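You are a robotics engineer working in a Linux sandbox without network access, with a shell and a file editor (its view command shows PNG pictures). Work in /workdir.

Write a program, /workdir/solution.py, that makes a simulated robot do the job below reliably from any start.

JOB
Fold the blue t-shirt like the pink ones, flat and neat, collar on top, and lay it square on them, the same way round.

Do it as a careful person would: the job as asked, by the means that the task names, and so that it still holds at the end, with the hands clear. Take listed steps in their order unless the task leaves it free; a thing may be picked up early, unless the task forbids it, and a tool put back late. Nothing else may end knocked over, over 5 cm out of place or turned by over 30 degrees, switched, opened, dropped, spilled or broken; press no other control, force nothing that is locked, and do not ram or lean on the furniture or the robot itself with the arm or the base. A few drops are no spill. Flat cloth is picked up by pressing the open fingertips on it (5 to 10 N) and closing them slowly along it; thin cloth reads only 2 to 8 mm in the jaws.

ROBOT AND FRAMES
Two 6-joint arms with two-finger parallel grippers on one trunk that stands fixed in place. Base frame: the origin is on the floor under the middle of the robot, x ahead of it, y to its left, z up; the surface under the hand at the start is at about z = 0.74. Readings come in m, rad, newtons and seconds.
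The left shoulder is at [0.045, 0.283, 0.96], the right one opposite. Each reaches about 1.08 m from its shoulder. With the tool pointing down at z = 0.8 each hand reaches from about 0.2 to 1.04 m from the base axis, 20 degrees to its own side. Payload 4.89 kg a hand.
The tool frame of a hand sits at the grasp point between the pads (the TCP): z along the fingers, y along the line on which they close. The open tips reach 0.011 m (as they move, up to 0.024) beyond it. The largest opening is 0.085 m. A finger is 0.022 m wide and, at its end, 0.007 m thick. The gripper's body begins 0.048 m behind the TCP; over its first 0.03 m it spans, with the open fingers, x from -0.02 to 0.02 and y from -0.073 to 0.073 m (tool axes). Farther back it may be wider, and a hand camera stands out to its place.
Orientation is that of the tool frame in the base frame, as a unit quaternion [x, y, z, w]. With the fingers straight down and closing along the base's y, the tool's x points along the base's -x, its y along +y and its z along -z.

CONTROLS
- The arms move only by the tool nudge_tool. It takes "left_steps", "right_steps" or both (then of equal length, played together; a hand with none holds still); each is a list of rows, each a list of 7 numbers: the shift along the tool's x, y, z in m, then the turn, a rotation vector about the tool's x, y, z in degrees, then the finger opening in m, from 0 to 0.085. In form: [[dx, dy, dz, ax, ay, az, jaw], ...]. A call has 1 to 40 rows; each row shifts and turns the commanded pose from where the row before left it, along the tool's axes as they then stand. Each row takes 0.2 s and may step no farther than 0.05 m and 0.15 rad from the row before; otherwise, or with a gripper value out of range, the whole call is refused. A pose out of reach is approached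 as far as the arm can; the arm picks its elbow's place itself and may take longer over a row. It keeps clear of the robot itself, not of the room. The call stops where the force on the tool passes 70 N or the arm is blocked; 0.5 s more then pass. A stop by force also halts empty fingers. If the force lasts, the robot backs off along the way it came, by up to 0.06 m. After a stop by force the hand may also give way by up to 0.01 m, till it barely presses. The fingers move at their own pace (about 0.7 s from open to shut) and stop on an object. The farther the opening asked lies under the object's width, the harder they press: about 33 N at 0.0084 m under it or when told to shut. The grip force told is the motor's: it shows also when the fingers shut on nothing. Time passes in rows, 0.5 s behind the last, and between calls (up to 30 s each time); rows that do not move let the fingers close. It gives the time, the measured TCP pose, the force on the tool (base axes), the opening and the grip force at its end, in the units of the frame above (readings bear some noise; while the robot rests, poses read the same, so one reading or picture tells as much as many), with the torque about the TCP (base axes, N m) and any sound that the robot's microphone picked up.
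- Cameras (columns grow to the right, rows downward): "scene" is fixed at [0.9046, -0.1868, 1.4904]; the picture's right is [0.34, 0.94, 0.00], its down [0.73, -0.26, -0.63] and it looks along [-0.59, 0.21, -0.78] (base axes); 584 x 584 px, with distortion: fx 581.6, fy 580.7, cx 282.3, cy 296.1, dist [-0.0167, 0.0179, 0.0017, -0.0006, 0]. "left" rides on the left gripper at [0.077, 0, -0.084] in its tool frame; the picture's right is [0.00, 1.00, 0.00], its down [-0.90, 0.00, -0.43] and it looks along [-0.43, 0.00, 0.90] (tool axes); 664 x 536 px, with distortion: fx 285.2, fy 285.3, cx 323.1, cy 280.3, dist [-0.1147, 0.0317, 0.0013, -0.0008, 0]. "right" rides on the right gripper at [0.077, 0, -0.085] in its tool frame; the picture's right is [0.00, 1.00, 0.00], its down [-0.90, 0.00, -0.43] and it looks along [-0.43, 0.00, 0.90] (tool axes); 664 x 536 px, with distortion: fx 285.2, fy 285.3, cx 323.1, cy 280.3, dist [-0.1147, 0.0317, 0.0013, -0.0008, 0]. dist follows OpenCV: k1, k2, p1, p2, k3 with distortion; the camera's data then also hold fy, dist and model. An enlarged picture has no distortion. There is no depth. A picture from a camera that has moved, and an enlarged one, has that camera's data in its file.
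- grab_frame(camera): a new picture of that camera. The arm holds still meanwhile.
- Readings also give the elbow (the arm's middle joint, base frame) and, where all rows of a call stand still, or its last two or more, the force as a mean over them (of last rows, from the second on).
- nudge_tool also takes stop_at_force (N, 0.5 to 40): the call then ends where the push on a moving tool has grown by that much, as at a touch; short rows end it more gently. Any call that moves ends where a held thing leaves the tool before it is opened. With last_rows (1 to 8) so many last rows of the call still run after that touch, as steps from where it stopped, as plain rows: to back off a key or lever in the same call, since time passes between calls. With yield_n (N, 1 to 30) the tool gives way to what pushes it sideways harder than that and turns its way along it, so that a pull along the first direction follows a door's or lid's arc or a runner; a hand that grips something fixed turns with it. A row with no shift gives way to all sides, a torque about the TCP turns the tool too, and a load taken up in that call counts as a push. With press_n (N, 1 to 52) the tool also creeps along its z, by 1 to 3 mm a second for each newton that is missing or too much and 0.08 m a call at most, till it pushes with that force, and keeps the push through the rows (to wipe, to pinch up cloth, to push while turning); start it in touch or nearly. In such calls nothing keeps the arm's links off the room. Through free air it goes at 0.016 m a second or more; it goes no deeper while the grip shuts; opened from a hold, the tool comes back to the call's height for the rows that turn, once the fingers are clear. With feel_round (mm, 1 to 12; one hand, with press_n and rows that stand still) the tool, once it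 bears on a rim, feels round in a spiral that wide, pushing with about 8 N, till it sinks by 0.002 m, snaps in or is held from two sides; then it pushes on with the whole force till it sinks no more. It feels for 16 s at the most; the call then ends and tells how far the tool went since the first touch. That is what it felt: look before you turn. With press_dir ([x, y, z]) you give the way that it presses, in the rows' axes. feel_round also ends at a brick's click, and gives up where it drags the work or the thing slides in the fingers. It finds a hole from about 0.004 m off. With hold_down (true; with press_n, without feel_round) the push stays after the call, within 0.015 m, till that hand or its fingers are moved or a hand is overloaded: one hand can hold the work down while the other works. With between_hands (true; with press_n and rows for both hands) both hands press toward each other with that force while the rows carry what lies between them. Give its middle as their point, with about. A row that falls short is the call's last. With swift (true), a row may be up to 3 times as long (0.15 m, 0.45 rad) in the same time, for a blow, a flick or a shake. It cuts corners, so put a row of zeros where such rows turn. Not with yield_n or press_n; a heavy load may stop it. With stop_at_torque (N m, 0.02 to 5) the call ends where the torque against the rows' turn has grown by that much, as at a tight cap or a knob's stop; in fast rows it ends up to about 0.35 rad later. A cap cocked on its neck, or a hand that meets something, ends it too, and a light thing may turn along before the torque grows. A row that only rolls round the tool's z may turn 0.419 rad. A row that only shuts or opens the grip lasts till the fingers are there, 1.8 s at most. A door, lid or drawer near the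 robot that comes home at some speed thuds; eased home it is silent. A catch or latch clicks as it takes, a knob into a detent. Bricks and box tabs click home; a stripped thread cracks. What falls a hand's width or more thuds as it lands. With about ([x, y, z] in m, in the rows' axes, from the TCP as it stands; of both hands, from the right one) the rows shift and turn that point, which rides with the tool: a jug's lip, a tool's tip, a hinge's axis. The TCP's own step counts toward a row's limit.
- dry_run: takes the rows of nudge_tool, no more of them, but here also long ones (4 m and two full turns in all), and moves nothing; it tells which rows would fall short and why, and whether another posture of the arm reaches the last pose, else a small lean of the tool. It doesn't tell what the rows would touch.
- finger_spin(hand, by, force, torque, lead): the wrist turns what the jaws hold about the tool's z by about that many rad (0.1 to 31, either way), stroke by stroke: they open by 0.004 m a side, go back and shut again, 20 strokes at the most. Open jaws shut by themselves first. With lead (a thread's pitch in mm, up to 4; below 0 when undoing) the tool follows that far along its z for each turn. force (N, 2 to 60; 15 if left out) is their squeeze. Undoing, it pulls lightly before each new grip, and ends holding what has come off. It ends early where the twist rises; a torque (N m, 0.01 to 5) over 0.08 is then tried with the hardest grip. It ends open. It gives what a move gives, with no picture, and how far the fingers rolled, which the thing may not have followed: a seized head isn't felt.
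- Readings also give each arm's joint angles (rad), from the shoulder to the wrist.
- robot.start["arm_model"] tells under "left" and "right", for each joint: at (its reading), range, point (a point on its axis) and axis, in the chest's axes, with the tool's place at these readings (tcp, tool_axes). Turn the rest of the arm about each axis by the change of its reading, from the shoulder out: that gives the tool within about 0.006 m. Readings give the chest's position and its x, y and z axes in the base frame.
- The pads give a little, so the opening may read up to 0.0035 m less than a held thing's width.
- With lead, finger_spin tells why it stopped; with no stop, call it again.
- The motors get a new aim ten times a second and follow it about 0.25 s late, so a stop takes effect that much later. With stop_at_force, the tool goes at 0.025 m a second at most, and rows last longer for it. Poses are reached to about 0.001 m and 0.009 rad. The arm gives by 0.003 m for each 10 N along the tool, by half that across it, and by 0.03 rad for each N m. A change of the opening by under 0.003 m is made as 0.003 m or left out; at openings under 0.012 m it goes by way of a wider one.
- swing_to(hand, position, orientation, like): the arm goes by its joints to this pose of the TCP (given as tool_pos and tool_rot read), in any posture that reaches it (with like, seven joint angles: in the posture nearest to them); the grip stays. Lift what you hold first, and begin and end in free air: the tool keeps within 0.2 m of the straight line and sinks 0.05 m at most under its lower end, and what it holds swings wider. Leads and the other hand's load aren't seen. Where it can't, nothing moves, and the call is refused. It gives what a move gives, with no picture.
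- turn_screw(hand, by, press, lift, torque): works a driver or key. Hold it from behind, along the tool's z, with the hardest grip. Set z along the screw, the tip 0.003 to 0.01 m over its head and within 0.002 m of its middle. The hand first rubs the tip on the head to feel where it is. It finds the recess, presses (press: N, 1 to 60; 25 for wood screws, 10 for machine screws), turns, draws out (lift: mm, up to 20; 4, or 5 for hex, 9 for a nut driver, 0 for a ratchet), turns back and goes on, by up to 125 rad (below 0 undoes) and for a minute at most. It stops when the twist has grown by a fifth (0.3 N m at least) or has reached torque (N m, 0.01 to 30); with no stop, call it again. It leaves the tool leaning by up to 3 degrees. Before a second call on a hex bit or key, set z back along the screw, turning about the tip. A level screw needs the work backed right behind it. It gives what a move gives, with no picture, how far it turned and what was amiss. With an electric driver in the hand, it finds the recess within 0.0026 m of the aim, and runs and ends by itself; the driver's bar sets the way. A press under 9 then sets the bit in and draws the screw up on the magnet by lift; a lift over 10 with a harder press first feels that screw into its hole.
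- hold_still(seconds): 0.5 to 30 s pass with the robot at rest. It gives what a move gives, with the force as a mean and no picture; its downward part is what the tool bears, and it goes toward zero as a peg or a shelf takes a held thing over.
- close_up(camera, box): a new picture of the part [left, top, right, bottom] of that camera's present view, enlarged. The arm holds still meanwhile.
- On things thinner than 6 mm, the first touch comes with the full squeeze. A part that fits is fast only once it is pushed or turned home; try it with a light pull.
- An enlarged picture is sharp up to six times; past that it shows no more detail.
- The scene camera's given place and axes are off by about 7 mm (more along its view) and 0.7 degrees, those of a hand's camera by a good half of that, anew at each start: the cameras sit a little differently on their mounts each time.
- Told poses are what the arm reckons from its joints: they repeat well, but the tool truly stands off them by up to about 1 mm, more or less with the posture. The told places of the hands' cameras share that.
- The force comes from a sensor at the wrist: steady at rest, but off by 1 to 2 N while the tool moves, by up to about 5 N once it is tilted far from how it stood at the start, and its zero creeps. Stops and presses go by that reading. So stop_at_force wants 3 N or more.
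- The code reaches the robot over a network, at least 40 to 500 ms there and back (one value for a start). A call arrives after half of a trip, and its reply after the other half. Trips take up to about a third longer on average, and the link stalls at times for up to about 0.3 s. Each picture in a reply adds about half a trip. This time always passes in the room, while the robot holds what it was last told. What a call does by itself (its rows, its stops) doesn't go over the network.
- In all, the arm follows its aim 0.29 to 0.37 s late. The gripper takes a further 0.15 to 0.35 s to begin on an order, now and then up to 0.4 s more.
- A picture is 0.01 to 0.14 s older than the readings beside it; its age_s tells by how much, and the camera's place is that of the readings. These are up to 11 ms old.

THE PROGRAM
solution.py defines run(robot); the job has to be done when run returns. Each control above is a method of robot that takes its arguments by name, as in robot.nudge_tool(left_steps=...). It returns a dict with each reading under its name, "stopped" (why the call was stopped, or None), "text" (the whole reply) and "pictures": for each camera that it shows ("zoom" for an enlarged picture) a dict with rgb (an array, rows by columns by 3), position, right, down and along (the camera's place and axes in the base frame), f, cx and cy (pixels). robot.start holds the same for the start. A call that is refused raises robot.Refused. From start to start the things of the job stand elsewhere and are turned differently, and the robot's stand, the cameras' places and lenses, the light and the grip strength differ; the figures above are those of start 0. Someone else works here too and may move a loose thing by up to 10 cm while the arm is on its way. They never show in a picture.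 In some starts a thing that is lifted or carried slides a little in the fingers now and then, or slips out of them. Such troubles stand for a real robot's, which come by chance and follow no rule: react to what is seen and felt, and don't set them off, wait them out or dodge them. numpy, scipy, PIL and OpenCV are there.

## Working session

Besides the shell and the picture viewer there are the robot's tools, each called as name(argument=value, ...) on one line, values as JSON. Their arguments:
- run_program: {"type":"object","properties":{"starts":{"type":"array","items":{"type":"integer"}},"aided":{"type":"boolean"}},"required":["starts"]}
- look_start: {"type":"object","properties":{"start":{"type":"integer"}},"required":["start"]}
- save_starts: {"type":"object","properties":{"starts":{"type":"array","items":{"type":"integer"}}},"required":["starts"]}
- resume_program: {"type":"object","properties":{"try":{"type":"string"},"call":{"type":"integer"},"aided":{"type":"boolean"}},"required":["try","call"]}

Start 0 reads:
time: 0.0
left_tool_pos: [0.5082, 0.2361, 1.0516]
left_tool_rot: [0.002, 1.0, -0.001, 0.0]
left_force: [0.0, 0.0, 0.0]
left_moment: [0.0, 0.0, 0.0]
left_width: 0.0851
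left_grasp_force: 0.1
left_joint angles: [0.108, -0.038, 0.0, 1.843, 1.806, 1.569, 0.105]
left_elbow: [0.0429, 0.4149, 1.3851]
right_tool_pos: [0.5345, -0.2919, 1.0159]
right_tool_rot: [-0.001, 1.0, -0.001, 0.001]
right_force: [0.0, 0.0, 0.0]
right_moment: [0.0, 0.0, 0.0]
right_width: 0.0851
right_grasp_force: 0.1
right_joint angles: [-0.012, 0.005, 0.0, 1.897, 1.902, 1.573, -0.014]
right_elbow: [0.062, -0.413, 1.3851]
chest position: [-0.0001, 0.0001, 0.9601]
chest axes: [[1.0, 0.0, 0.0], [0.0, 1.0, 0.0], [0.0, 0.0, 1.0]]
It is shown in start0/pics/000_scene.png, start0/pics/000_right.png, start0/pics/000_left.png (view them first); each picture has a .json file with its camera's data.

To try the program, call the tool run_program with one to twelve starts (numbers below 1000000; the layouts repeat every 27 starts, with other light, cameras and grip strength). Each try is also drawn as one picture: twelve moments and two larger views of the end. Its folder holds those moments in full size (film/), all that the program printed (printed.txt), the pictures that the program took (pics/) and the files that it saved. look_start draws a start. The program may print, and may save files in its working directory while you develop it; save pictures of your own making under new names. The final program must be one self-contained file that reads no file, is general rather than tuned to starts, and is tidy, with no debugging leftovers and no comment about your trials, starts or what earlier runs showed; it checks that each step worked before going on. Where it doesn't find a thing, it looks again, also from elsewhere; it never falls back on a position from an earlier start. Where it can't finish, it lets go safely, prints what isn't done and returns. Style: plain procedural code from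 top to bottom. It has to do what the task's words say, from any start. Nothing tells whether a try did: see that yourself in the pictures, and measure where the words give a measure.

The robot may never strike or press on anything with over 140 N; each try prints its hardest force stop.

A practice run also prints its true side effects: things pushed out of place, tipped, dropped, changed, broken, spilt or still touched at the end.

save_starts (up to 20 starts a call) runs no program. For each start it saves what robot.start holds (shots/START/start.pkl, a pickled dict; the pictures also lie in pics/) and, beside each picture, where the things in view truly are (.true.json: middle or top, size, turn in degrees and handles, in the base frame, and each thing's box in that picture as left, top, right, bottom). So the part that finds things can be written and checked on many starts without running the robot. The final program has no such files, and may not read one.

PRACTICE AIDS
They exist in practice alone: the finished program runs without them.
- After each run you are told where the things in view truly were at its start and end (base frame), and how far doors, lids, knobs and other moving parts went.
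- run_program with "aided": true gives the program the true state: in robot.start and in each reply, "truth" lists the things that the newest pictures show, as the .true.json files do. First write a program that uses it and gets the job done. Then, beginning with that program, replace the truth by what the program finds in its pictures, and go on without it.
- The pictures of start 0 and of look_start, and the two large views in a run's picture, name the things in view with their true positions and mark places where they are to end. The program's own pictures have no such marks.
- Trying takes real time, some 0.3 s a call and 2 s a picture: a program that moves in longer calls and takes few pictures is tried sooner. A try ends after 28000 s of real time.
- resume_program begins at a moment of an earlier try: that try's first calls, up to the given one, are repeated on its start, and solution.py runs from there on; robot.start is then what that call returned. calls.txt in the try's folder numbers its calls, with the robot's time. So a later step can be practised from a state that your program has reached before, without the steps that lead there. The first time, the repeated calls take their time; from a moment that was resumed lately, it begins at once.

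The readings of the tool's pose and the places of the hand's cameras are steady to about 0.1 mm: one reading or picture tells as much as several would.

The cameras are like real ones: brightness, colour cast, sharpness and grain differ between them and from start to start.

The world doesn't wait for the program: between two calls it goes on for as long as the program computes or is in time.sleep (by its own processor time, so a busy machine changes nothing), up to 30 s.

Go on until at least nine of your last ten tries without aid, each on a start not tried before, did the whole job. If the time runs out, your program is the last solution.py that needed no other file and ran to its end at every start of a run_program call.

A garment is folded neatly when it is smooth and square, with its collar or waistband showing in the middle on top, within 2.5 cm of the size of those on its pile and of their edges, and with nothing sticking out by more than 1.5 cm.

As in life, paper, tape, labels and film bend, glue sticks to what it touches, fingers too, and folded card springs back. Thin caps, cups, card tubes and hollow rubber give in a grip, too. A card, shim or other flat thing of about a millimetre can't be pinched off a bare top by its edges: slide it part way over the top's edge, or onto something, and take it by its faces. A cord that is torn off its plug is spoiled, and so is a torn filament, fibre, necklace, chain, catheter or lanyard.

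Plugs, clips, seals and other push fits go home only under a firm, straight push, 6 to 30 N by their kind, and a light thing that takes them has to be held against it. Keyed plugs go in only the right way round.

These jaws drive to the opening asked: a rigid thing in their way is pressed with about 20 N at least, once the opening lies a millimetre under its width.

```bash
cd /workdir && ls -laR . | head -50 && cat start0/pics/*.json && nproc && free -g && python3 -c "import cv2, numpy, scipy; print(cv2.__version__, numpy.__version__, scipy.__version__)"
```

```text
.:
total 16
drwxr-xr-x  4 agent agent 4096 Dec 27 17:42 .
drwxr-xr-x 22 root  root  4096 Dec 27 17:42 ..
drwxr-xr-x  2 agent agent 4096 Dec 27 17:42 pics
drwxr-xr-x  3 agent agent 4096 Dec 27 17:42 start0

./pics:
total 8
drwxr-xr-x 2 agent agent 4096 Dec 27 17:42 .
drwxr-xr-x 4 agent agent 4096 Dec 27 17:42 ..

./start0:
total 12
drwxr-xr-x 3 agent agent 4096 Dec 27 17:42 .
drwxr-xr-x 4 agent agent 4096 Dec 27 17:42 ..
drwxr-xr-x 2 agent agent 4096 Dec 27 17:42 pics

./start0/pics:
total 1308
drwxr-xr-x 2 agent agent   4096 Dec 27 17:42 .
drwxr-xr-x 3 agent agent   4096 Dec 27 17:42 ..
-rw-r--r-- 1 agent agent    274 Jan  1  1970 000_left.json
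-rw-r--r-- 1 agent agent 440780 Jan  1  1970 000_left.png
-rw-r--r-- 1 agent agent    271 Jan  1  1970 000_right.json
-rw-r--r-- 1 agent agent 445074 Jan  1  1970 000_right.png
-rw-r--r-- 1 agent agent    275 Jan  1  1970 000_scene.json
-rw-r--r-- 1 agent agent 427463 Jan  1  1970 000_scene.png
{"position": [0.4301, 0.2369, 1.136], "right": [0.0027, 1.0, -0.0001], "down": [0.9027, -0.0024, 0.4302], "along": [0.4302, -0.0013, -0.9027], "f": 285.2, "cx": 323.1, "cy": 280.3, "fy": 285.3, "dist": [-0.1147, 0.0317, 0.0013, -0.0008, 0], "model": "radial", "age_s": 0.03}{"position": [0.4574, -0.2915, 1.1], "right": [-0.0016, 1.0, 0.0006], "down": [0.9022, 0.0012, 0.4313], "along": [0.4313, 0.0013, -0.9022], "f": 285.2, "cx": 323.1, "cy": 280.3, "fy": 285.3, "dist": [-0.1147, 0.0317, 0.0013, -0.0008, 0], "model": "radial", "age_s": 0.05}{"position": [0.9046, -0.1868, 1.4904], "right": [0.3396, 0.9406, 0.0], "down": [0.7312, -0.264, -0.629], "along": [-0.5916, 0.2136, -0.7774], "f": 581.6, "cx": 282.3, "cy": 296.1, "fy": 580.7, "dist": [-0.0167, 0.0179, 0.0017, -0.0006, 0], "model": "radial", "age_s": 0.092}2
               total        used        free      shared  buff/cache   available
Mem:               3           0           3           0           0           3
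Swap:              0           0           0
4.12.0 2.3.5 1.16.1
```

View /workdir/start0/pics/000_scene.png

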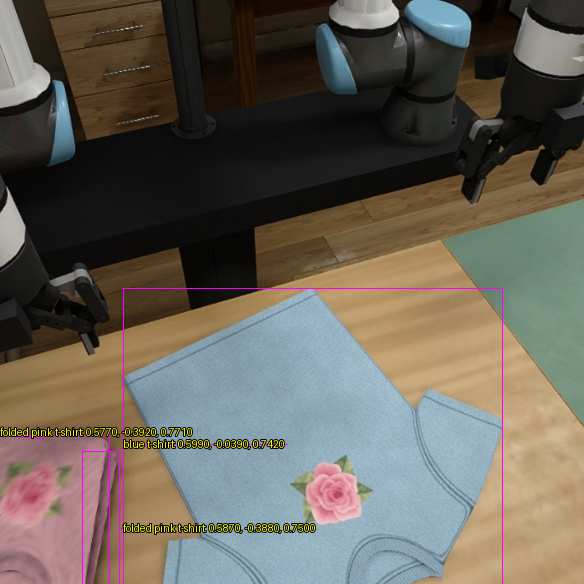

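View /workdir/start0/pics/000_right.png

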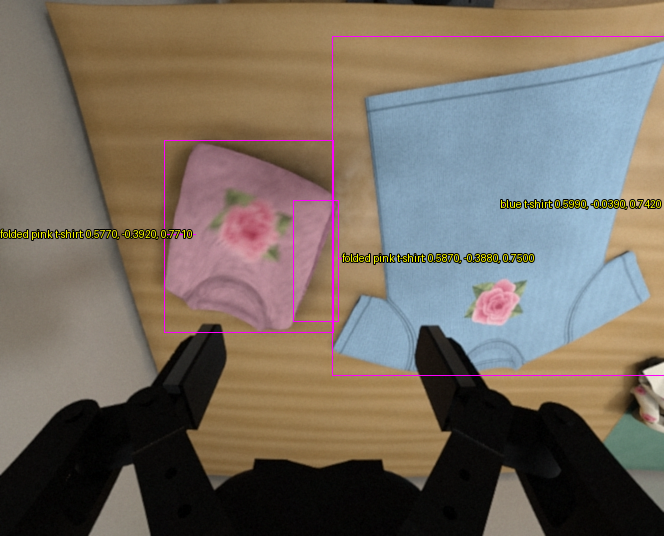

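View /workdir/start0/pics/000_left.png

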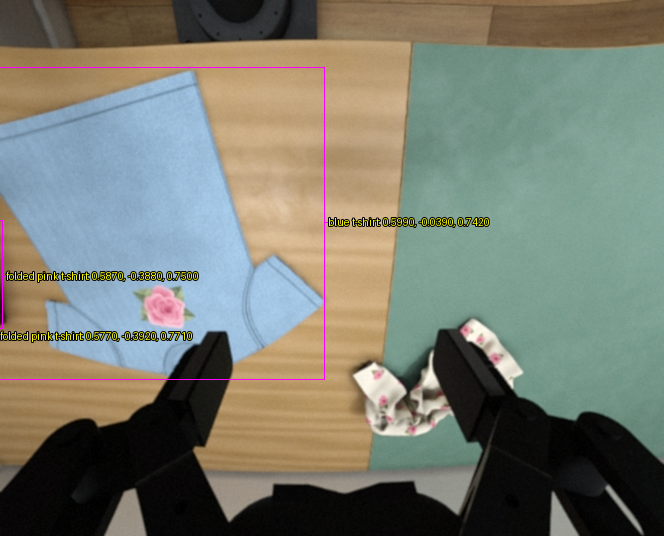

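save_starts(starts=[0,1,2,3,4,5,6,7,8,9,10,11,12,13])

```text
shots/0: start.pkl, pics/000_scene.true.json, pics/000_right.true.json, pics/000_left.true.json
shots/1: start.pkl, pics/000_scene.true.json, pics/000_right.true.json, pics/000_left.true.json
shots/2: start.pkl, pics/000_scene.true.json, pics/000_right.true.json, pics/000_left.true.json
shots/3: start.pkl, pics/000_scene.true.json, pics/000_right.true.json, pics/000_left.true.json
shots/4: start.pkl, pics/000_scene.true.json, pics/000_right.true.json, pics/000_left.true.json
shots/5: start.pkl, pics/000_scene.true.json, pics/000_right.true.json, pics/000_left.true.json
shots/6: start.pkl, pics/000_scene.true.json, pics/000_right.true.json, pics/000_left.true.json
shots/7: start.pkl, pics/000_scene.true.json, pics/000_right.true.json, pics/000_left.true.json
shots/8: start.pkl, pics/000_scene.true.json, pics/000_right.true.json, pics/000_left.true.json
shots/9: start.pkl, pics/000_scene.true.json, pics/000_right.true.json, pics/000_left.true.json
shots/10: start.pkl, pics/000_scene.true.json, pics/000_right.true.json, pics/000_left.true.json
shots/11: start.pkl, pics/000_scene.true.json, pics/000_right.true.json, pics/000_left.true.json
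shots/12: start.pkl, pics/000_scene.true.json, pics/000_right.true.json, pics/000_left.true.json
shots/13: start.pkl, pics/000_scene.true.json, pics/000_right.true.json, pics/000_left.true.json
```

look_start(start=1)

```text
time: 0.0
left_tool_pos: [0.6417, 0.1862, 1.0062]
left_tool_rot: [0.001, 1.0, 0.001, 0.001]
left_force: [0.0, 0.0, 0.0]
left_moment: [0.0, 0.0, 0.0]
left_width: 0.0851
left_grasp_force: 0.0
left_joint angles: [0.168, 0.33, 0.0, 1.538, 1.868, 1.573, 0.166]
left_elbow: [0.194, 0.3901, 1.3621]
right_tool_pos: [0.6749, -0.3597, 0.9876]
right_tool_rot: [0.0, 1.0, 0.0, 0.0]
right_force: [0.0, 0.0, 0.0]
right_moment: [0.0, 0.0, 0.0]
right_width: 0.0851
right_grasp_force: 0.1
right_joint angles: [-0.12, 0.321, 0.0, 1.597, 1.918, 1.571, -0.12]
right_elbow: [0.194, -0.4289, 1.3629]
chest position: [0.0001, 0.0, 0.96]
chest axes: [[1.0, 0.0, 0.0], [0.0, 1.0, 0.0], [0.0, 0.0, 1.0]]
pictures: runs/002_start1/pics/000_scene.png, runs/002_start1/pics/000_right.png, runs/002_start1/pics/000_left.png
```

save_starts(starts=[14,15,16,17,18,19,20,21,22,23,24,25,26])

```text
shots/14: start.pkl, pics/000_scene.true.json, pics/000_right.true.json, pics/000_left.true.json
shots/15: start.pkl, pics/000_scene.true.json, pics/000_right.true.json, pics/000_left.true.json
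shots/16: start.pkl, pics/000_scene.true.json, pics/000_right.true.json, pics/000_left.true.json
shots/17: start.pkl, pics/000_scene.true.json, pics/000_right.true.json, pics/000_left.true.json
shots/18: start.pkl, pics/000_scene.true.json, pics/000_right.true.json, pics/000_left.true.json
shots/19: start.pkl, pics/000_scene.true.json, pics/000_right.true.json, pics/000_left.true.json
shots/20: start.pkl, pics/000_scene.true.json, pics/000_right.true.json, pics/000_left.true.json
shots/21: start.pkl, pics/000_scene.true.json, pics/000_right.true.json, pics/000_left.true.json
shots/22: start.pkl, pics/000_scene.true.json, pics/000_right.true.json, pics/000_left.true.json
shots/23: start.pkl, pics/000_scene.true.json, pics/000_right.true.json, pics/000_left.true.json
shots/24: start.pkl, pics/000_scene.true.json, pics/000_right.true.json, pics/000_left.true.json
shots/25: start.pkl, pics/000_scene.true.json, pics/000_right.true.json, pics/000_left.true.json
shots/26: start.pkl, pics/000_scene.true.json, pics/000_right.true.json, pics/000_left.true.json
```

```bash
cd /workdir && ls shots/0 shots/0/pics; cat shots/0/pics/*.true.json; python3 -c "
import pickle
d=pickle.load(open('shots/0/start.pkl','rb'))
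for k,v in d.items():
    if k=='pictures':
        for c,p in v.items(): print(c,{a:(b if a!='rgb' else b.shape) for a,b in p.items()})
    else: print(k,':',v)
"
```

```text
shots/0:
pics
start.pkl

shots/0/pics:
000_left.json
000_left.png
000_left.true.json
000_right.json
000_right.png
000_right.true.json
000_scene.json
000_scene.png
000_scene.true.json
{"time_s": 0.0, "things": [{"name": "blue t-shirt", "centre": [0.599, -0.039, 0.742], "corners": [[0.341, 0.082, 0.742], [0.402, -0.245, 0.742], [0.759, -0.265, 0.743], [0.665, 0.23, 0.743]], "top_z": 0.748, "own_corners": [[0.341, 0.082, 0.742], [0.402, -0.245, 0.742], [0.759, -0.265, 0.743], [0.665, 0.23, 0.743]], "lies_open": 1.0, "neck": [0.798, -0.001, 0.742], "box": [-33, 67, 324, 379]}, {"name": "folded pink t-shirt", "centre": [0.577, -0.392, 0.771], "size": [0.189, 0.229, 0.021], "yaw": -111.0, "tilt": 0, "foot_top_z": [0.761, 0.782], "box": [-28, 273, -13, 331]}, {"name": "folded pink t-shirt", "centre": [0.587, -0.388, 0.75], "size": [0.189, 0.229, 0.021], "yaw": -114.0, "tilt": 0, "foot_top_z": [0.738, 0.762], "box": [-28, 220, 2, 328]}]}{"time_s": 0.0, "things": [{"name": "blue t-shirt", "centre": [0.599, -0.039, 0.742], "corners": [[0.341, 0.082, 0.742], [0.402, -0.245, 0.742], [0.759, -0.265, 0.743], [0.665, 0.23, 0.743]], "top_z": 0.748, "own_corners": [[0.341, 0.082, 0.742], [0.402, -0.245, 0.742], [0.759, -0.265, 0.743], [0.665, 0.23, 0.743]], "lies_open": 1.0, "neck": [0.798, -0.001, 0.742], "box": [332, 36, 675, 375]}, {"name": "folded pink t-shirt", "centre": [0.577, -0.392, 0.771], "size": [0.189, 0.229, 0.021], "yaw": -111.0, "tilt": 0, "foot_top_z": [0.761, 0.782], "box": [164, 140, 333, 332]}, {"name": "folded pink t-shirt", "centre": [0.587, -0.388, 0.75], "size": [0.189, 0.229, 0.021], "yaw":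 -114.0, "tilt": 0, "foot_top_z": [0.738, 0.762], "box": [293, 200, 338, 321]}]}{"time_s": 0.0, "things": [{"name": "blue t-shirt", "centre": [0.599, -0.039, 0.742], "corners": [[0.341, 0.082, 0.742], [0.402, -0.245, 0.742], [0.759, -0.265, 0.743], [0.665, 0.23, 0.743]], "top_z": 0.748, "own_corners": [[0.341, 0.082, 0.742], [0.402, -0.245, 0.742], [0.759, -0.265, 0.743], [0.665, 0.23, 0.743]], "lies_open": 1.0, "neck": [0.798, -0.001, 0.742], "box": [123, 288, 502, 600]}, {"name": "folded pink t-shirt", "centre": [0.577, -0.392, 0.771], "size": [0.189, 0.229, 0.021], "yaw": -111.0, "tilt": 0, "foot_top_z": [0.761, 0.782], "box": [-22, 435, 109, 600]}, {"name": "folded pink t-shirt", "centre": [0.587, -0.388, 0.75], "size": [0.189, 0.229, 0.021], "yaw": -114.0, "tilt": 0, "foot_top_z": [0.738, 0.762], "box": [82, 451, 119, 600]}]}stopped : None
text : time: 0.0
left_tool_pos: [0.5082, 0.2361, 1.0516]
left_tool_rot: [0.002, 1.0, -0.001, 0.0]
left_force: [0.0, 0.0, 0.0]
left_moment: [0.0, 0.0, 0.0]
left_width: 0.0851
left_grasp_force: 0.1
left_joint angles: [0.108, -0.038, 0.0, 1.843, 1.806, 1.569, 0.105]
left_elbow: [0.0429, 0.4149, 1.3851]
right_tool_pos: [0.5345, -0.2919, 1.0159]
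right_tool_rot: [-0.001, 1.0, -0.001, 0.001]
right_force: [0.0, 0.0, 0.0]
right_moment: [0.0, 0.0, 0.0]
right_width: 0.0851
right_grasp_force: 0.1
right_joint angles: [-0.012, 0.005, 0.0, 1.897, 1.902, 1.573, -0.014]
right_elbow: [0.062, -0.413, 1.3851]
chest position: [-0.0001, 0.0001, 0.9601]
chest axes: [[1.0, 0.0, 0.0], [0.0, 1.0, 0.0], [0.0, 0.0, 1.0]]
time : 0.0
left_tool_pos : [0.5082, 0.2361, 1.0516]
left_tool_rot : [0.002, 1.0, -0.001, 0.0]
left_force : [0.0, 0.0, 0.0]
left_moment : [0.0, 0.0, 0.0]
left_width : 0.0851
left_grasp_force : 0.1
left_joint angles : [0.108, -0.038, 0.0, 1.843, 1.806, 1.569, 0.105]
left_elbow : [0.0429, 0.4149, 1.3851]
right_tool_pos : [0.5345, -0.2919, 1.0159]
right_tool_rot : [-0.001, 1.0, -0.001, 0.001]
right_force : [0.0, 0.0, 0.0]
right_moment : [0.0, 0.0, 0.0]
right_width : 0.0851
right_grasp_force : 0.1
right_joint angles : [-0.012, 0.005, 0.0, 1.897, 1.902, 1.573, -0.014]
right_elbow : [0.062, -0.413, 1.3851]
chest position : [-0.0001, 0.0001, 0.9601]
chest axes : [[1.0, 0.0, 0.0], [0.0, 1.0, 0.0], [0.0, 0.0, 1.0]]
scene {'position': array([ 0.9046, -0.1868,  1.4904]), 'right': array([0.3396, 0.9406, 0.    ]), 'down': array([ 0.7312, -0.264 , -0.629 ]), 'along': array([-0.5916,  0.2136, -0.7774]), 'f': 581.6, 'cx': 282.3, 'cy': 296.1, 'fy': 580.7, 'dist': array([-0.0167,  0.0179,  0.0017, -0.0006,  0.    ]), 'model': 'radial', 'age_s': 0.092, 'rgb': (584, 584, 3)}
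right {'position': array([ 0.4574, -0.2915,  1.1   ]), 'right': array([-1.6e-03,  1.0e+00,  6.0e-04]), 'down': array([0.9022, 0.0012, 0.4313]), 'along': array([ 0.4313,  0.0013, -0.9022]), 'f': 285.2, 'cx': 323.1, 'cy': 280.3, 'fy': 285.3, 'dist': array([-0.1147,  0.0317,  0.0013, -0.0008,  0.    ]), 'model': 'radial', 'age_s': 0.05, 'rgb': (536, 664, 3)}
left {'position': array([0.4301, 0.2369, 1.136 ]), 'right': array([ 2.7e-03,  1.0e+00, -1.0e-04]), 'down': array([ 0.9027, -0.0024,  0.4302]), 'along': array([ 0.4302, -0.0013, -0.9027]), 'f': 285.2, 'cx': 323.1, 'cy': 280.3, 'fy': 285.3, 'dist': array([-0.1147,  0.0317,  0.0013, -0.0008,  0.    ]), 'model': 'radial', 'age_s': 0.03, 'rgb': (536, 664, 3)}
arm_model : {'left': {'at': [0.10804, -0.03787, 0.0, 1.84307, 1.80572, 1.56905, 0.10524], 'range': [[-2.96706, 2.96706], [-1.65806, 1.95477], [0.0, 0.0], [0.03491, 2.86234], [-1.15192, 4.76475], [-2.96706, 2.96706], [-3.05433, 3.05433]], 'point': [[0.06, 0.42, 0.0], [0.0451, 0.2828, 0.0], [0.0451, 0.2828, 0.0], [0.0433, 0.4148, 0.4247], [0.4223, 0.3737, 0.3337], [0.4086, 0.2474, 0.3337], [0.5081, 0.2365, 0.2337]], 'axis': [[0.0, 0.0, -1.0], [0.1078, 0.9942, 0.0], [0.0, 0.0, 0.0], [0.1078, 0.9942, 0.0], [-0.1078, -0.9942, 0.0], [0.9942, -0.1078, 0.0004], [-0.0003, 0.0017, 1.0]], 'slides': [False, False, False, False, False, False, False], 'tcp': [0.5081, 0.2362, 0.0916], 'tool_axes': [[-1.0, 0.0028, -0.0003], [0.0028, 1.0, -0.0017], [0.0003, -0.0017, -1.0]]}, 'right': {'at': [-0.01169, 0.00454, 0.0, 1.89665, 1.90223, 1.57184, -0.01326], 'range': [[-2.96706, 2.96706], [-1.65806, 1.95477], [0.0, 0.0], [0.03491, 2.86234], [-1.15192, 4.76475], [-2.96706, 2.96706], [-3.05433, 3.05433]], 'point': [[0.06, -0.42, 0.0], [0.0616, -0.282, 0.0], [0.0616, -0.282, 0.0], [0.062, -0.413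, 0.425], [0.4328, -0.4174, 0.2979], [0.4343, -0.2904, 0.2979], [0.5344, -0.2917, 0.198]], 'axis': [[0.0, 0.0, 1.0], [0.0118, 0.9999, 0.0], [0.0, 0.0, 0.0], [0.0118, 0.9999, 0.0], [-0.0118, -0.9999, 0.0], [-0.9999, 0.0118, -0.0011], [0.0011, -0.0011, -1.0]], 'slides': [False, False, False, False, False, False, False], 'tcp': [0.5345, -0.2918, 0.0559], 'tool_axes': [[-1.0, -0.0015, -0.0011], [-0.0015, 1.0, -0.0011], [0.0011, -0.0011, -1.0]]}}
```

```bash
cd /workdir && mkdir -p dev && cat > dev/ov.py <<'E'
import pickle, json, numpy as np, cv2
for s in range(27):
    d=pickle.load(open(f'shots/{s}/start.pkl','rb'))
    T={}
    for c in ('scene','left','right'):
        for i,t in enumerate(json.load(open(f'shots/{s}/pics/000_{c}.true.json'))['things']):
            T[(t['name'],tuple(t['centre']))]=t
    print('==',s, d['left_tool_pos'], d['right_tool_pos'], 'scene', d['pictures']['scene']['position'], d['pictures']['scene']['rgb'].shape, d['pictures']['left']['rgb'].shape, d['pictures']['left']['f'],d['chest position'])
    for k,t in T.items():
        if 'corners' in t:
            c=np.array(t['own_corners']); n=np.array(t['neck']); h=(c[0]+c[1])/2
            print('  ',t['name'],t['centre'],'hemw %.3f'%np.linalg.norm(c[0]-c[1]),'span %.3f'%np.linalg.norm(c[2]-c[3]),'neck %.3f'%np.linalg.norm(n-h),'dir %.0f'%np.degrees(np.arctan2(*(n-h)[1::-1])), t['top_z'])
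        else: print('  ',t['name'],t['centre'],t.get('size'),t.get('yaw'),t.get('foot_top_z'))
for g in range(3):
    rows=[]
    for s in range(9*g,9*g+9):
        d=pickle.load(open(f'shots/{s}/start.pkl','rb'))
        ims=[cv2.resize(d['pictures'][c]['rgb'],(300,260),interpolation=cv2.INTER_AREA) for c in ('scene','right','left')]
        im=np.hstack(ims); cv2.putText(im,str(s),(5,25),0,0.9,(255,255,0),2); rows.append(im)
    rows.append(rows[0]*0)
    cv2.imwrite(f'dev/ov{g}.png',np.hstack([np.vstack(rows[:5]),np.vstack(rows[5:])])[...,::-1])
E
python3 dev/ov.py
```

```text
== 0 [0.5082, 0.2361, 1.0516] [0.5345, -0.2919, 1.0159] scene [ 0.9046 -0.1868  1.4904] (584, 584, 3) (536, 664, 3) 285.2 [-0.0001, 0.0001, 0.9601]
   blue t-shirt [0.599, -0.039, 0.742] hemw 0.333 span 0.504 neck 0.434 dir 11 0.748
   folded pink t-shirt [0.577, -0.392, 0.771] [0.189, 0.229, 0.021] -111.0 [0.761, 0.782]
   folded pink t-shirt [0.587, -0.388, 0.75] [0.189, 0.229, 0.021] -114.0 [0.738, 0.762]
== 1 [0.6417, 0.1862, 1.0062] [0.6749, -0.3597, 0.9876] scene [0.1038 0.4553 1.2959] (584, 584, 3) (536, 664, 3) 285.2 [0.0001, 0.0, 0.96]
   blue t-shirt [0.598, -0.014, 0.742] hemw 0.332 span 0.504 neck 0.434 dir 5 0.748
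   folded pink t-shirt [0.495, -0.443, 0.771] [0.189, 0.229, 0.021] -94.0 [0.761, 0.782]
   folded pink t-shirt [0.505, -0.444, 0.75] [0.189, 0.229, 0.021] -96.0 [0.738, 0.762]Traceback (most recent call last):
  File "/workdir/dev/ov.py", line 11, in <module>
    c=np.array(t['own_corners']); n=np.array(t['neck']); h=(c[0]+c[1])/2
                                             ~^^^^^^^^
KeyError: 'neck'
```

```bash
cd /workdir && cat shots/1/pics/000_left.true.json; echo; sed -i "s/if 'corners' in t:/if 'neck' in t:/" dev/ov.py && python3 dev/ov.py
```

```text
{"time_s": 0.0, "things": [{"name": "blue t-shirt", "centre": [0.598, -0.014, 0.742], "corners": [[0.352, 0.13, 0.742], [0.383, -0.201, 0.742], [0.735, -0.255, 0.743], [0.689, 0.247, 0.743]], "top_z": 0.748, "own_corners": [[0.352, 0.13, 0.742], [0.383, -0.201, 0.742], [0.735, -0.255, 0.743], [0.689, 0.247, 0.743]], "lies_open": 1.0, "neck": [0.8, 0.004, 0.742], "box": [-47, -17, 382, 339]}, {"name": "folded pink t-shirt", "centre": [0.495, -0.443, 0.771], "size": [0.189, 0.229, 0.021], "yaw": -94.0, "tilt": 0, "foot_top_z": [0.761, 0.782]}, {"name": "folded pink t-shirt", "centre": [0.505, -0.444, 0.75], "size": [0.189, 0.229, 0.021], "yaw": -96.0, "tilt": 0, "foot_top_z": [0.738, 0.762]}, {"name": "floral cloth", "centre": [0.844, 0.425, 0.766], "corners": [[0.692, 0.492, 0.753], [0.797, 0.286, 0.758], [0.931, 0.349, 0.748], [0.88, 0.615, 0.753]], "top_z": 0.819, "own_corners": [[0.887, 0.38, 0.74], [0.797, 0.286, 0.758], [0.712, 0.505, 0.74], [0.859, 0.607, 0.74]], "lies_open": 0.29, "box": [398, 255, 615, 410]}]}
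== 0 [0.5082, 0.2361, 1.0516] [0.5345, -0.2919, 1.0159] scene [ 0.9046 -0.1868  1.4904] (584, 584, 3) (536, 664, 3) 285.2 [-0.0001, 0.0001, 0.9601]
   blue t-shirt [0.599, -0.039, 0.742] hemw 0.333 span 0.504 neck 0.434 dir 11 0.748
   folded pink t-shirt [0.577, -0.392, 0.771] [0.189, 0.229, 0.021] -111.0 [0.761, 0.782]
   folded pink t-shirt [0.587, -0.388, 0.75] [0.189, 0.229, 0.021] -114.0 [0.738, 0.762]
== 1 [0.6417, 0.1862, 1.0062] [0.6749, -0.3597, 0.9876] scene [0.1038 0.4553 1.2959] (584, 584, 3) (536, 664, 3) 285.2 [0.0001, 0.0, 0.96]
   blue t-shirt [0.598, -0.014, 0.742] hemw 0.332 span 0.504 neck 0.434 dir 5 0.748
   folded pink t-shirt [0.495, -0.443, 0.771] [0.189, 0.229, 0.021] -94.0 [0.761, 0.782]
   folded pink t-shirt [0.505, -0.444, 0.75] [0.189, 0.229, 0.021] -96.0 [0.738, 0.762]
   floral cloth [0.844, 0.425, 0.766] None None None
== 2 [0.6005, 0.1502, 0.9825] [0.5753, -0.4506, 0.9816] scene [ 1.0613 -0.252   1.432 ] (584, 584, 3) (536, 664, 3) 285.2 [-0.0001, 0.0001, 0.96]
   blue t-shirt [0.632, -0.141, 0.742] hemw 0.333 span 0.505 neck 0.434 dir 9 0.748
   folded pink t-shirt [0.583, -0.486, 0.771] [0.189, 0.229, 0.021] -97.0 [0.761, 0.782]
   folded pink t-shirt [0.593, -0.489, 0.75] [0.189, 0.229, 0.021] -99.0 [0.738, 0.762]
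   floral cloth [0.894, 0.325, 0.766] None None None
== 3 [0.5439, 0.1377, 1.0485] [0.5844, -0.2871, 1.0742] scene [1.0033 0.1589 1.3658] (584, 584, 3) (536, 664, 3) 285.2 [0.0001, 0.0001, 0.9601]
   blue t-shirt [0.646, -0.078, 0.742] hemw 0.333 span 0.505 neck 0.435 dir 13 0.748
   folded pink t-shirt [0.545, -0.451, 0.771] [0.189, 0.229, 0.021] -103.0 [0.761, 0.782]
   folded pink t-shirt [0.554, -0.452, 0.75] [0.189, 0.229, 0.021] -105.0 [0.738, 0.762]
== 4 [0.6426, 0.2914, 0.9728] [0.62, -0.3565, 1.0512] scene [0.9805 0.1033 1.5538] (584, 584, 3) (536, 664, 3) 285.2 [0.0001, 0.0003, 0.96]
   blue t-shirt [0.6, -0.007, 0.742] hemw 0.332 span 0.504 neck 0.435 dir 8 0.75
   folded pink t-shirt [0.504, -0.403, 0.771] [0.189, 0.229, 0.021] -95.0 [0.761, 0.782]
   floral cloth [0.844, 0.425, 0.766] None None None
   folded pink t-shirt [0.514, -0.405, 0.75] [0.189, 0.229, 0.021] -97.0 [0.738, 0.762]
== 5 [0.6459, 0.2078, 0.9851] [0.5415, -0.2705, 1.0135] scene [ 0.9243 -0.3888  1.3912] (584, 584, 3) (536, 664, 3) 285.2 [0.0001, -0.0002, 0.9599]
   blue t-shirt [0.603, -0.01, 0.742] hemw 0.332 span 0.505 neck 0.435 dir 12 0.748
   folded pink t-shirt [0.47, -0.381, 0.771] [0.189, 0.229, 0.021] -86.0 [0.761, 0.782]
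   folded pink t-shirt [0.482, -0.375, 0.75] [0.189, 0.229, 0.021] -89.0 [0.738, 0.762]
   floral cloth [0.844, 0.425, 0.766] None None None
== 6 [0.5897, 0.2162, 0.9978] [0.4997, -0.2539, 1.0686] scene [1.0348 0.3235 1.2909] (584, 584, 3) (536, 664, 3) 285.2 [0.0, -0.0, 0.9601]
   blue t-shirt [0.667, -0.022, 0.742] hemw 0.333 span 0.504 neck 0.434 dir 11 0.749
   folded pink t-shirt [0.536, -0.416, 0.771] [0.189, 0.229, 0.021] -96.0 [0.761, 0.782]
   folded pink t-shirt [0.546, -0.419, 0.75] [0.189, 0.229, 0.021] -98.0 [0.738, 0.762]
   floral cloth [0.894, 0.425, 0.766] None None None
== 7 [0.6064, 0.2089, 0.9949] [0.5858, -0.3273, 1.0784] scene [ 0.9029 -0.4287  1.4427] (584, 584, 3) (536, 664, 3) 285.2 [0.0, 0.0001, 0.9601]
   blue t-shirt [0.61, -0.028, 0.742] hemw 0.333 span 0.505 neck 0.435 dir 10 0.749
   folded pink t-shirt [0.538, -0.417, 0.771] [0.189, 0.229, 0.021] -104.0 [0.761, 0.782]
   folded pink t-shirt [0.548, -0.418, 0.75] [0.189, 0.229, 0.021] -106.0 [0.738, 0.762]
   floral cloth [0.844, 0.425, 0.766] None None None
== 8 [0.5364, 0.1609, 1.0322] [0.6671, -0.2474, 1.064] scene [1.0024 0.1208 1.4403] (584, 584, 3) (536, 664, 3) 285.2 [-0.0001, -0.0001, 0.96]
   blue t-shirt [0.631, -0.012, 0.742] hemw 0.334 span 0.505 neck 0.434 dir 10 0.748
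   folded pink t-shirt [0.54, -0.411, 0.771] [0.189, 0.229, 0.021] -85.0 [0.761, 0.782]
   folded pink t-shirt [0.552, -0.404, 0.75] [0.189, 0.229, 0.021] -88.0 [0.738, 0.762]
== 9 [0.5647, 0.2541, 1.0485] [0.4951, -0.2622, 1.0656] scene [0.2312 0.6152 1.3541] (584, 584, 3) (536, 664, 3) 285.2 [0.0, 0.0, 0.9599]
   blue t-shirt [0.51, -0.011, 0.742] hemw 0.333 span 0.505 neck 0.434 dir 11 0.749
   folded pink t-shirt [0.449, -0.403, 0.771] [0.189, 0.229, 0.021] -89.0 [0.761, 0.782]
   folded pink t-shirt [0.459, -0.399, 0.75] [0.189, 0.229, 0.021] -91.0 [0.738, 0.762]
   floral cloth [0.744, 0.425, 0.766] None None None
== 10 [0.5481, 0.1165, 0.9974] [0.6215, -0.4152, 1.0413] scene [1.049  0.03   1.4205] (584, 584, 3) (536, 664, 3) 285.2 [-0.0001, -0.0001, 0.9599]
   blue t-shirt [0.663, -0.076, 0.742] hemw 0.332 span 0.505 neck 0.435 dir 13 0.748
   folded pink t-shirt [0.531, -0.451, 0.771] [0.189, 0.229, 0.021] -84.0 [0.761, 0.782]
   folded pink t-shirt [0.543, -0.443, 0.75] [0.189, 0.229, 0.021] -87.0 [0.738, 0.762]
== 11 [0.5627, 0.1903, 0.9818] [0.7106, -0.2497, 0.9973] scene [1.0065 0.3234 1.3552] (584, 584, 3) (536, 664, 3) 285.2 [0.0001, 0.0, 0.9601]
   blue t-shirt [0.631, -0.022, 0.742] hemw 0.333 span 0.505 neck 0.434 dir 5 0.749
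   folded pink t-shirt [0.51, -0.353, 0.771] [0.189, 0.229, 0.021] -99.0 [0.761, 0.782]
   folded pink t-shirt [0.519, -0.356, 0.75] [0.189, 0.229, 0.021] -101.0 [0.738, 0.762]
   floral cloth [0.844, 0.425, 0.766] None None None
== 12 [0.5515, 0.102, 1.0297] [0.5409, -0.3385, 0.9962] scene [0.8914 0.1717 1.4018] (584, 584, 3) (536, 664, 3) 285.2 [0.0001, -0.0003, 0.9601]
   blue t-shirt [0.635, -0.069, 0.742] hemw 0.333 span 0.505 neck 0.434 dir 11 0.748
   folded pink t-shirt [0.5, -0.472, 0.771] [0.189, 0.229, 0.021] -82.0 [0.761, 0.782]
   folded pink t-shirt [0.511, -0.461, 0.75] [0.189, 0.229, 0.021] -84.0 [0.738, 0.762]
== 13 [0.6131, 0.2647, 0.9811] [0.6392, -0.3628, 1.0069] scene [0.9669 0.2194 1.5002] (584, 584, 3) (536, 664, 3) 285.2 [-0.0001, -0.0, 0.96]
   blue t-shirt [0.604, -0.02, 0.742] hemw 0.333 span 0.505 neck 0.435 dir 7 0.748
   folded pink t-shirt [0.502, -0.406, 0.771] [0.189, 0.229, 0.021] -98.0 [0.761, 0.782]
   folded pink t-shirt [0.511, -0.41, 0.75] [0.189, 0.229, 0.021] -100.0 [0.738, 0.762]
   floral cloth [0.844, 0.425, 0.766] None None None
== 14 [0.541, 0.264, 1.0814] [0.5179, -0.2137, 1.0596] scene [0.9351 0.304  1.4268] (584, 584, 3) (536, 664, 3) 285.2 [-0.0001, -0.0001, 0.9602]
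   blue t-shirt [0.64, -0.028, 0.742] hemw 0.333 span 0.504 neck 0.435 dir 9 0.75
   folded pink t-shirt [0.52, -0.418, 0.771] [0.189, 0.229, 0.021] -78.0 [0.761, 0.782]
   folded pink t-shirt [0.531, -0.406, 0.75] [0.189, 0.229, 0.021] -80.0 [0.738, 0.762]
== 15 [0.5663, 0.2629, 0.9751] [0.6647, -0.3338, 1.0389] scene [ 1.0057 -0.2488  1.5033] (584, 584, 3) (536, 664, 3) 285.2 [0.0, 0.0001, 0.96]
   blue t-shirt [0.601, -0.003, 0.742] hemw 0.332 span 0.505 neck 0.435 dir 8 0.748
   folded pink t-shirt [0.622, -0.397, 0.771] [0.189, 0.229, 0.021] -79.0 [0.761, 0.782]
   folded pink t-shirt [0.633, -0.385, 0.75] [0.189, 0.229, 0.021] -82.0 [0.738, 0.762]
   floral cloth [0.844, 0.425, 0.766] None None None
== 16 [0.6757, 0.3321, 1.0421] [0.5487, -0.3002, 0.9839] scene [0.9867 0.4654 1.4087] (584, 584, 3) (536, 664, 3) 285.2 [0.0, 0.0001, 0.96]
   blue t-shirt [0.599, -0.023, 0.742] hemw 0.333 span 0.505 neck 0.435 dir 3 0.748
   folded pink t-shirt [0.507, -0.389, 0.771] [0.189, 0.229, 0.021] -62.0 [0.761, 0.782]
   folded pink t-shirt [0.513, -0.385, 0.75] [0.189, 0.229, 0.021] -64.0 [0.738, 0.762]
   floral cloth [0.844, 0.425, 0.766] None None None
== 17 [0.5975, 0.2206, 1.079] [0.579, -0.2569, 1.0631] scene [0.257  0.3715 1.5314] (584, 584, 3) (536, 664, 3) 285.2 [0.0001, 0.0, 0.9599]
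   blue t-shirt [0.615, -0.019, 0.742] hemw 0.332 span 0.505 neck 0.434 dir 5 0.749
   folded pink t-shirt [0.525, -0.381, 0.771] [0.189, 0.229, 0.021] -59.0 [0.761, 0.782]
   folded pink t-shirt [0.53, -0.376, 0.75] [0.189, 0.229, 0.021] -62.0 [0.738, 0.762]
   floral cloth [0.844, 0.425, 0.766] None None None
== 18 [0.5877, 0.2364, 1.036] [0.5818, -0.2628, 1.0585] scene [0.8525 0.3493 1.4478] (584, 584, 3) (536, 664, 3) 285.2 [0.0002, -0.0001, 0.9598]
   blue t-shirt [0.594, -0.03, 0.742] hemw 0.333 span 0.504 neck 0.434 dir 4 0.748
   folded pink t-shirt [0.538, -0.441, 0.771] [0.189, 0.229, 0.021] -94.0 [0.761, 0.782]
   folded pink t-shirt [0.548, -0.441, 0.75] [0.189, 0.229, 0.021] -96.0 [0.738, 0.762]
   floral cloth [0.844, 0.425, 0.766] None None None
== 19 [0.5438, 0.1386, 1.0545] [0.615, -0.3002, 1.0293] scene [0.9609 0.0096 1.4497] (584, 584, 3) (536, 664, 3) 285.2 [0.0, 0.0002, 0.96]
   blue t-shirt [0.64, -0.092, 0.742] hemw 0.333 span 0.504 neck 0.434 dir 7 0.748
   folded pink t-shirt [0.542, -0.481, 0.771] [0.189, 0.229, 0.021] -99.0 [0.761, 0.782]
   folded pink t-shirt [0.552, -0.484, 0.75] [0.189, 0.229, 0.021] -102.0 [0.738, 0.762]
== 20 [0.6143, 0.2796, 1.076] [0.6889, -0.2413, 1.0314] scene [0.9864 0.3589 1.4331] (584, 584, 3) (536, 664, 3) 285.2 [0.0, -0.0, 0.9602]
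   blue t-shirt [0.649, -0.035, 0.742] hemw 0.333 span 0.505 neck 0.434 dir 6 0.748
   folded pink t-shirt [0.582, -0.377, 0.771] [0.189, 0.229, 0.021] -88.0 [0.761, 0.782]
   folded pink t-shirt [0.592, -0.372, 0.75] [0.189, 0.229, 0.021] -91.0 [0.738, 0.762]
   floral cloth [0.894, 0.425, 0.766] None None None
== 21 [0.5349, 0.1674, 1.0484] [0.7246, -0.3432, 1.0113] scene [0.6855 0.5335 1.3401] (584, 584, 3) (536, 664, 3) 285.2 [-0.0001, -0.0, 0.96]
   blue t-shirt [0.663, -0.01, 0.742] hemw 0.333 span 0.505 neck 0.434 dir 9 0.748
   folded pink t-shirt [0.525, -0.383, 0.771] [0.189, 0.229, 0.021] -100.0 [0.761, 0.782]
   folded pink t-shirt [0.535, -0.385, 0.75] [0.189, 0.229, 0.021] -103.0 [0.738, 0.762]
== 22 [0.5409, 0.1472, 1.0492] [0.6321, -0.2449, 1.0145] scene [ 0.9357 -0.1311  1.4541] (584, 584, 3) (536, 664, 3) 285.2 [-0.0, -0.0001, 0.9601]
   blue t-shirt [0.572, -0.042, 0.742] hemw 0.333 span 0.504 neck 0.435 dir 8 0.748
   folded pink t-shirt [0.472, -0.361, 0.771] [0.189, 0.229, 0.021] -98.0 [0.761, 0.782]
   folded pink t-shirt [0.482, -0.365, 0.75] [0.189, 0.229, 0.021] -100.0 [0.738, 0.762]
== 23 [0.5287, 0.1862, 0.9905] [0.5643, -0.2356, 1.0583] scene [0.9187 0.4342 1.2621] (584, 584, 3) (536, 664, 3) 285.2 [-0.0001, 0.0, 0.9599]
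   blue t-shirt [0.665, -0.038, 0.742] hemw 0.333 span 0.504 neck 0.434 dir 8 0.749
   folded pink t-shirt [0.625, -0.439, 0.771] [0.189, 0.229, 0.021] -95.0 [0.761, 0.782]
   folded pink t-shirt [0.635, -0.44, 0.75] [0.189, 0.229, 0.021] -97.0 [0.738, 0.762]
== 24 [0.6648, 0.2831, 0.9764] [0.5677, -0.2873, 1.0326] scene [1.0422 0.385  1.3264] (584, 584, 3) (536, 664, 3) 285.2 [-0.0001, -0.0001, 0.96]
   blue t-shirt [0.643, -0.037, 0.742] hemw 0.334 span 0.505 neck 0.434 dir 7 0.748
   folded pink t-shirt [0.53, -0.405, 0.771] [0.189, 0.229, 0.021] -83.0 [0.761, 0.782]
   folded pink t-shirt [0.542, -0.396, 0.75] [0.189, 0.229, 0.021] -86.0 [0.738, 0.762]
   floral cloth [0.894, 0.425, 0.766] None None None
== 25 [0.6427, 0.0745, 0.9988] [0.5793, -0.3583, 0.9783] scene [0.9216 0.1304 1.4225] (584, 584, 3) (536, 664, 3) 285.2 [0.0001, 0.0001, 0.9599]
   blue t-shirt [0.503, -0.117, 0.742] hemw 0.333 span 0.505 neck 0.434 dir 8 0.748
   folded pink t-shirt [0.371, -0.53, 0.771] [0.189, 0.229, 0.021] -78.0 [0.761, 0.782]
   folded pink t-shirt [0.382, -0.517, 0.75] [0.189, 0.229, 0.021] -81.0 [0.738, 0.762]
   floral cloth [0.744, 0.325, 0.766] None None None
== 26 [0.5496, 0.1079, 1.0352] [0.4443, -0.4014, 1.0319] scene [0.2362 0.4889 1.3086] (584, 584, 3) (536, 664, 3) 285.2 [0.0, -0.0001, 0.9601]
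   blue t-shirt [0.504, -0.129, 0.742] hemw 0.333 span 0.505 neck 0.434 dir 12 0.748
   folded pink t-shirt [0.506, -0.532, 0.771] [0.189, 0.229, 0.021] -96.0 [0.761, 0.782]
   folded pink t-shirt [0.516, -0.536, 0.75] [0.189, 0.229, 0.021] -99.0 [0.738, 0.762]
   floral cloth [0.744, 0.325, 0.766] None None None
```

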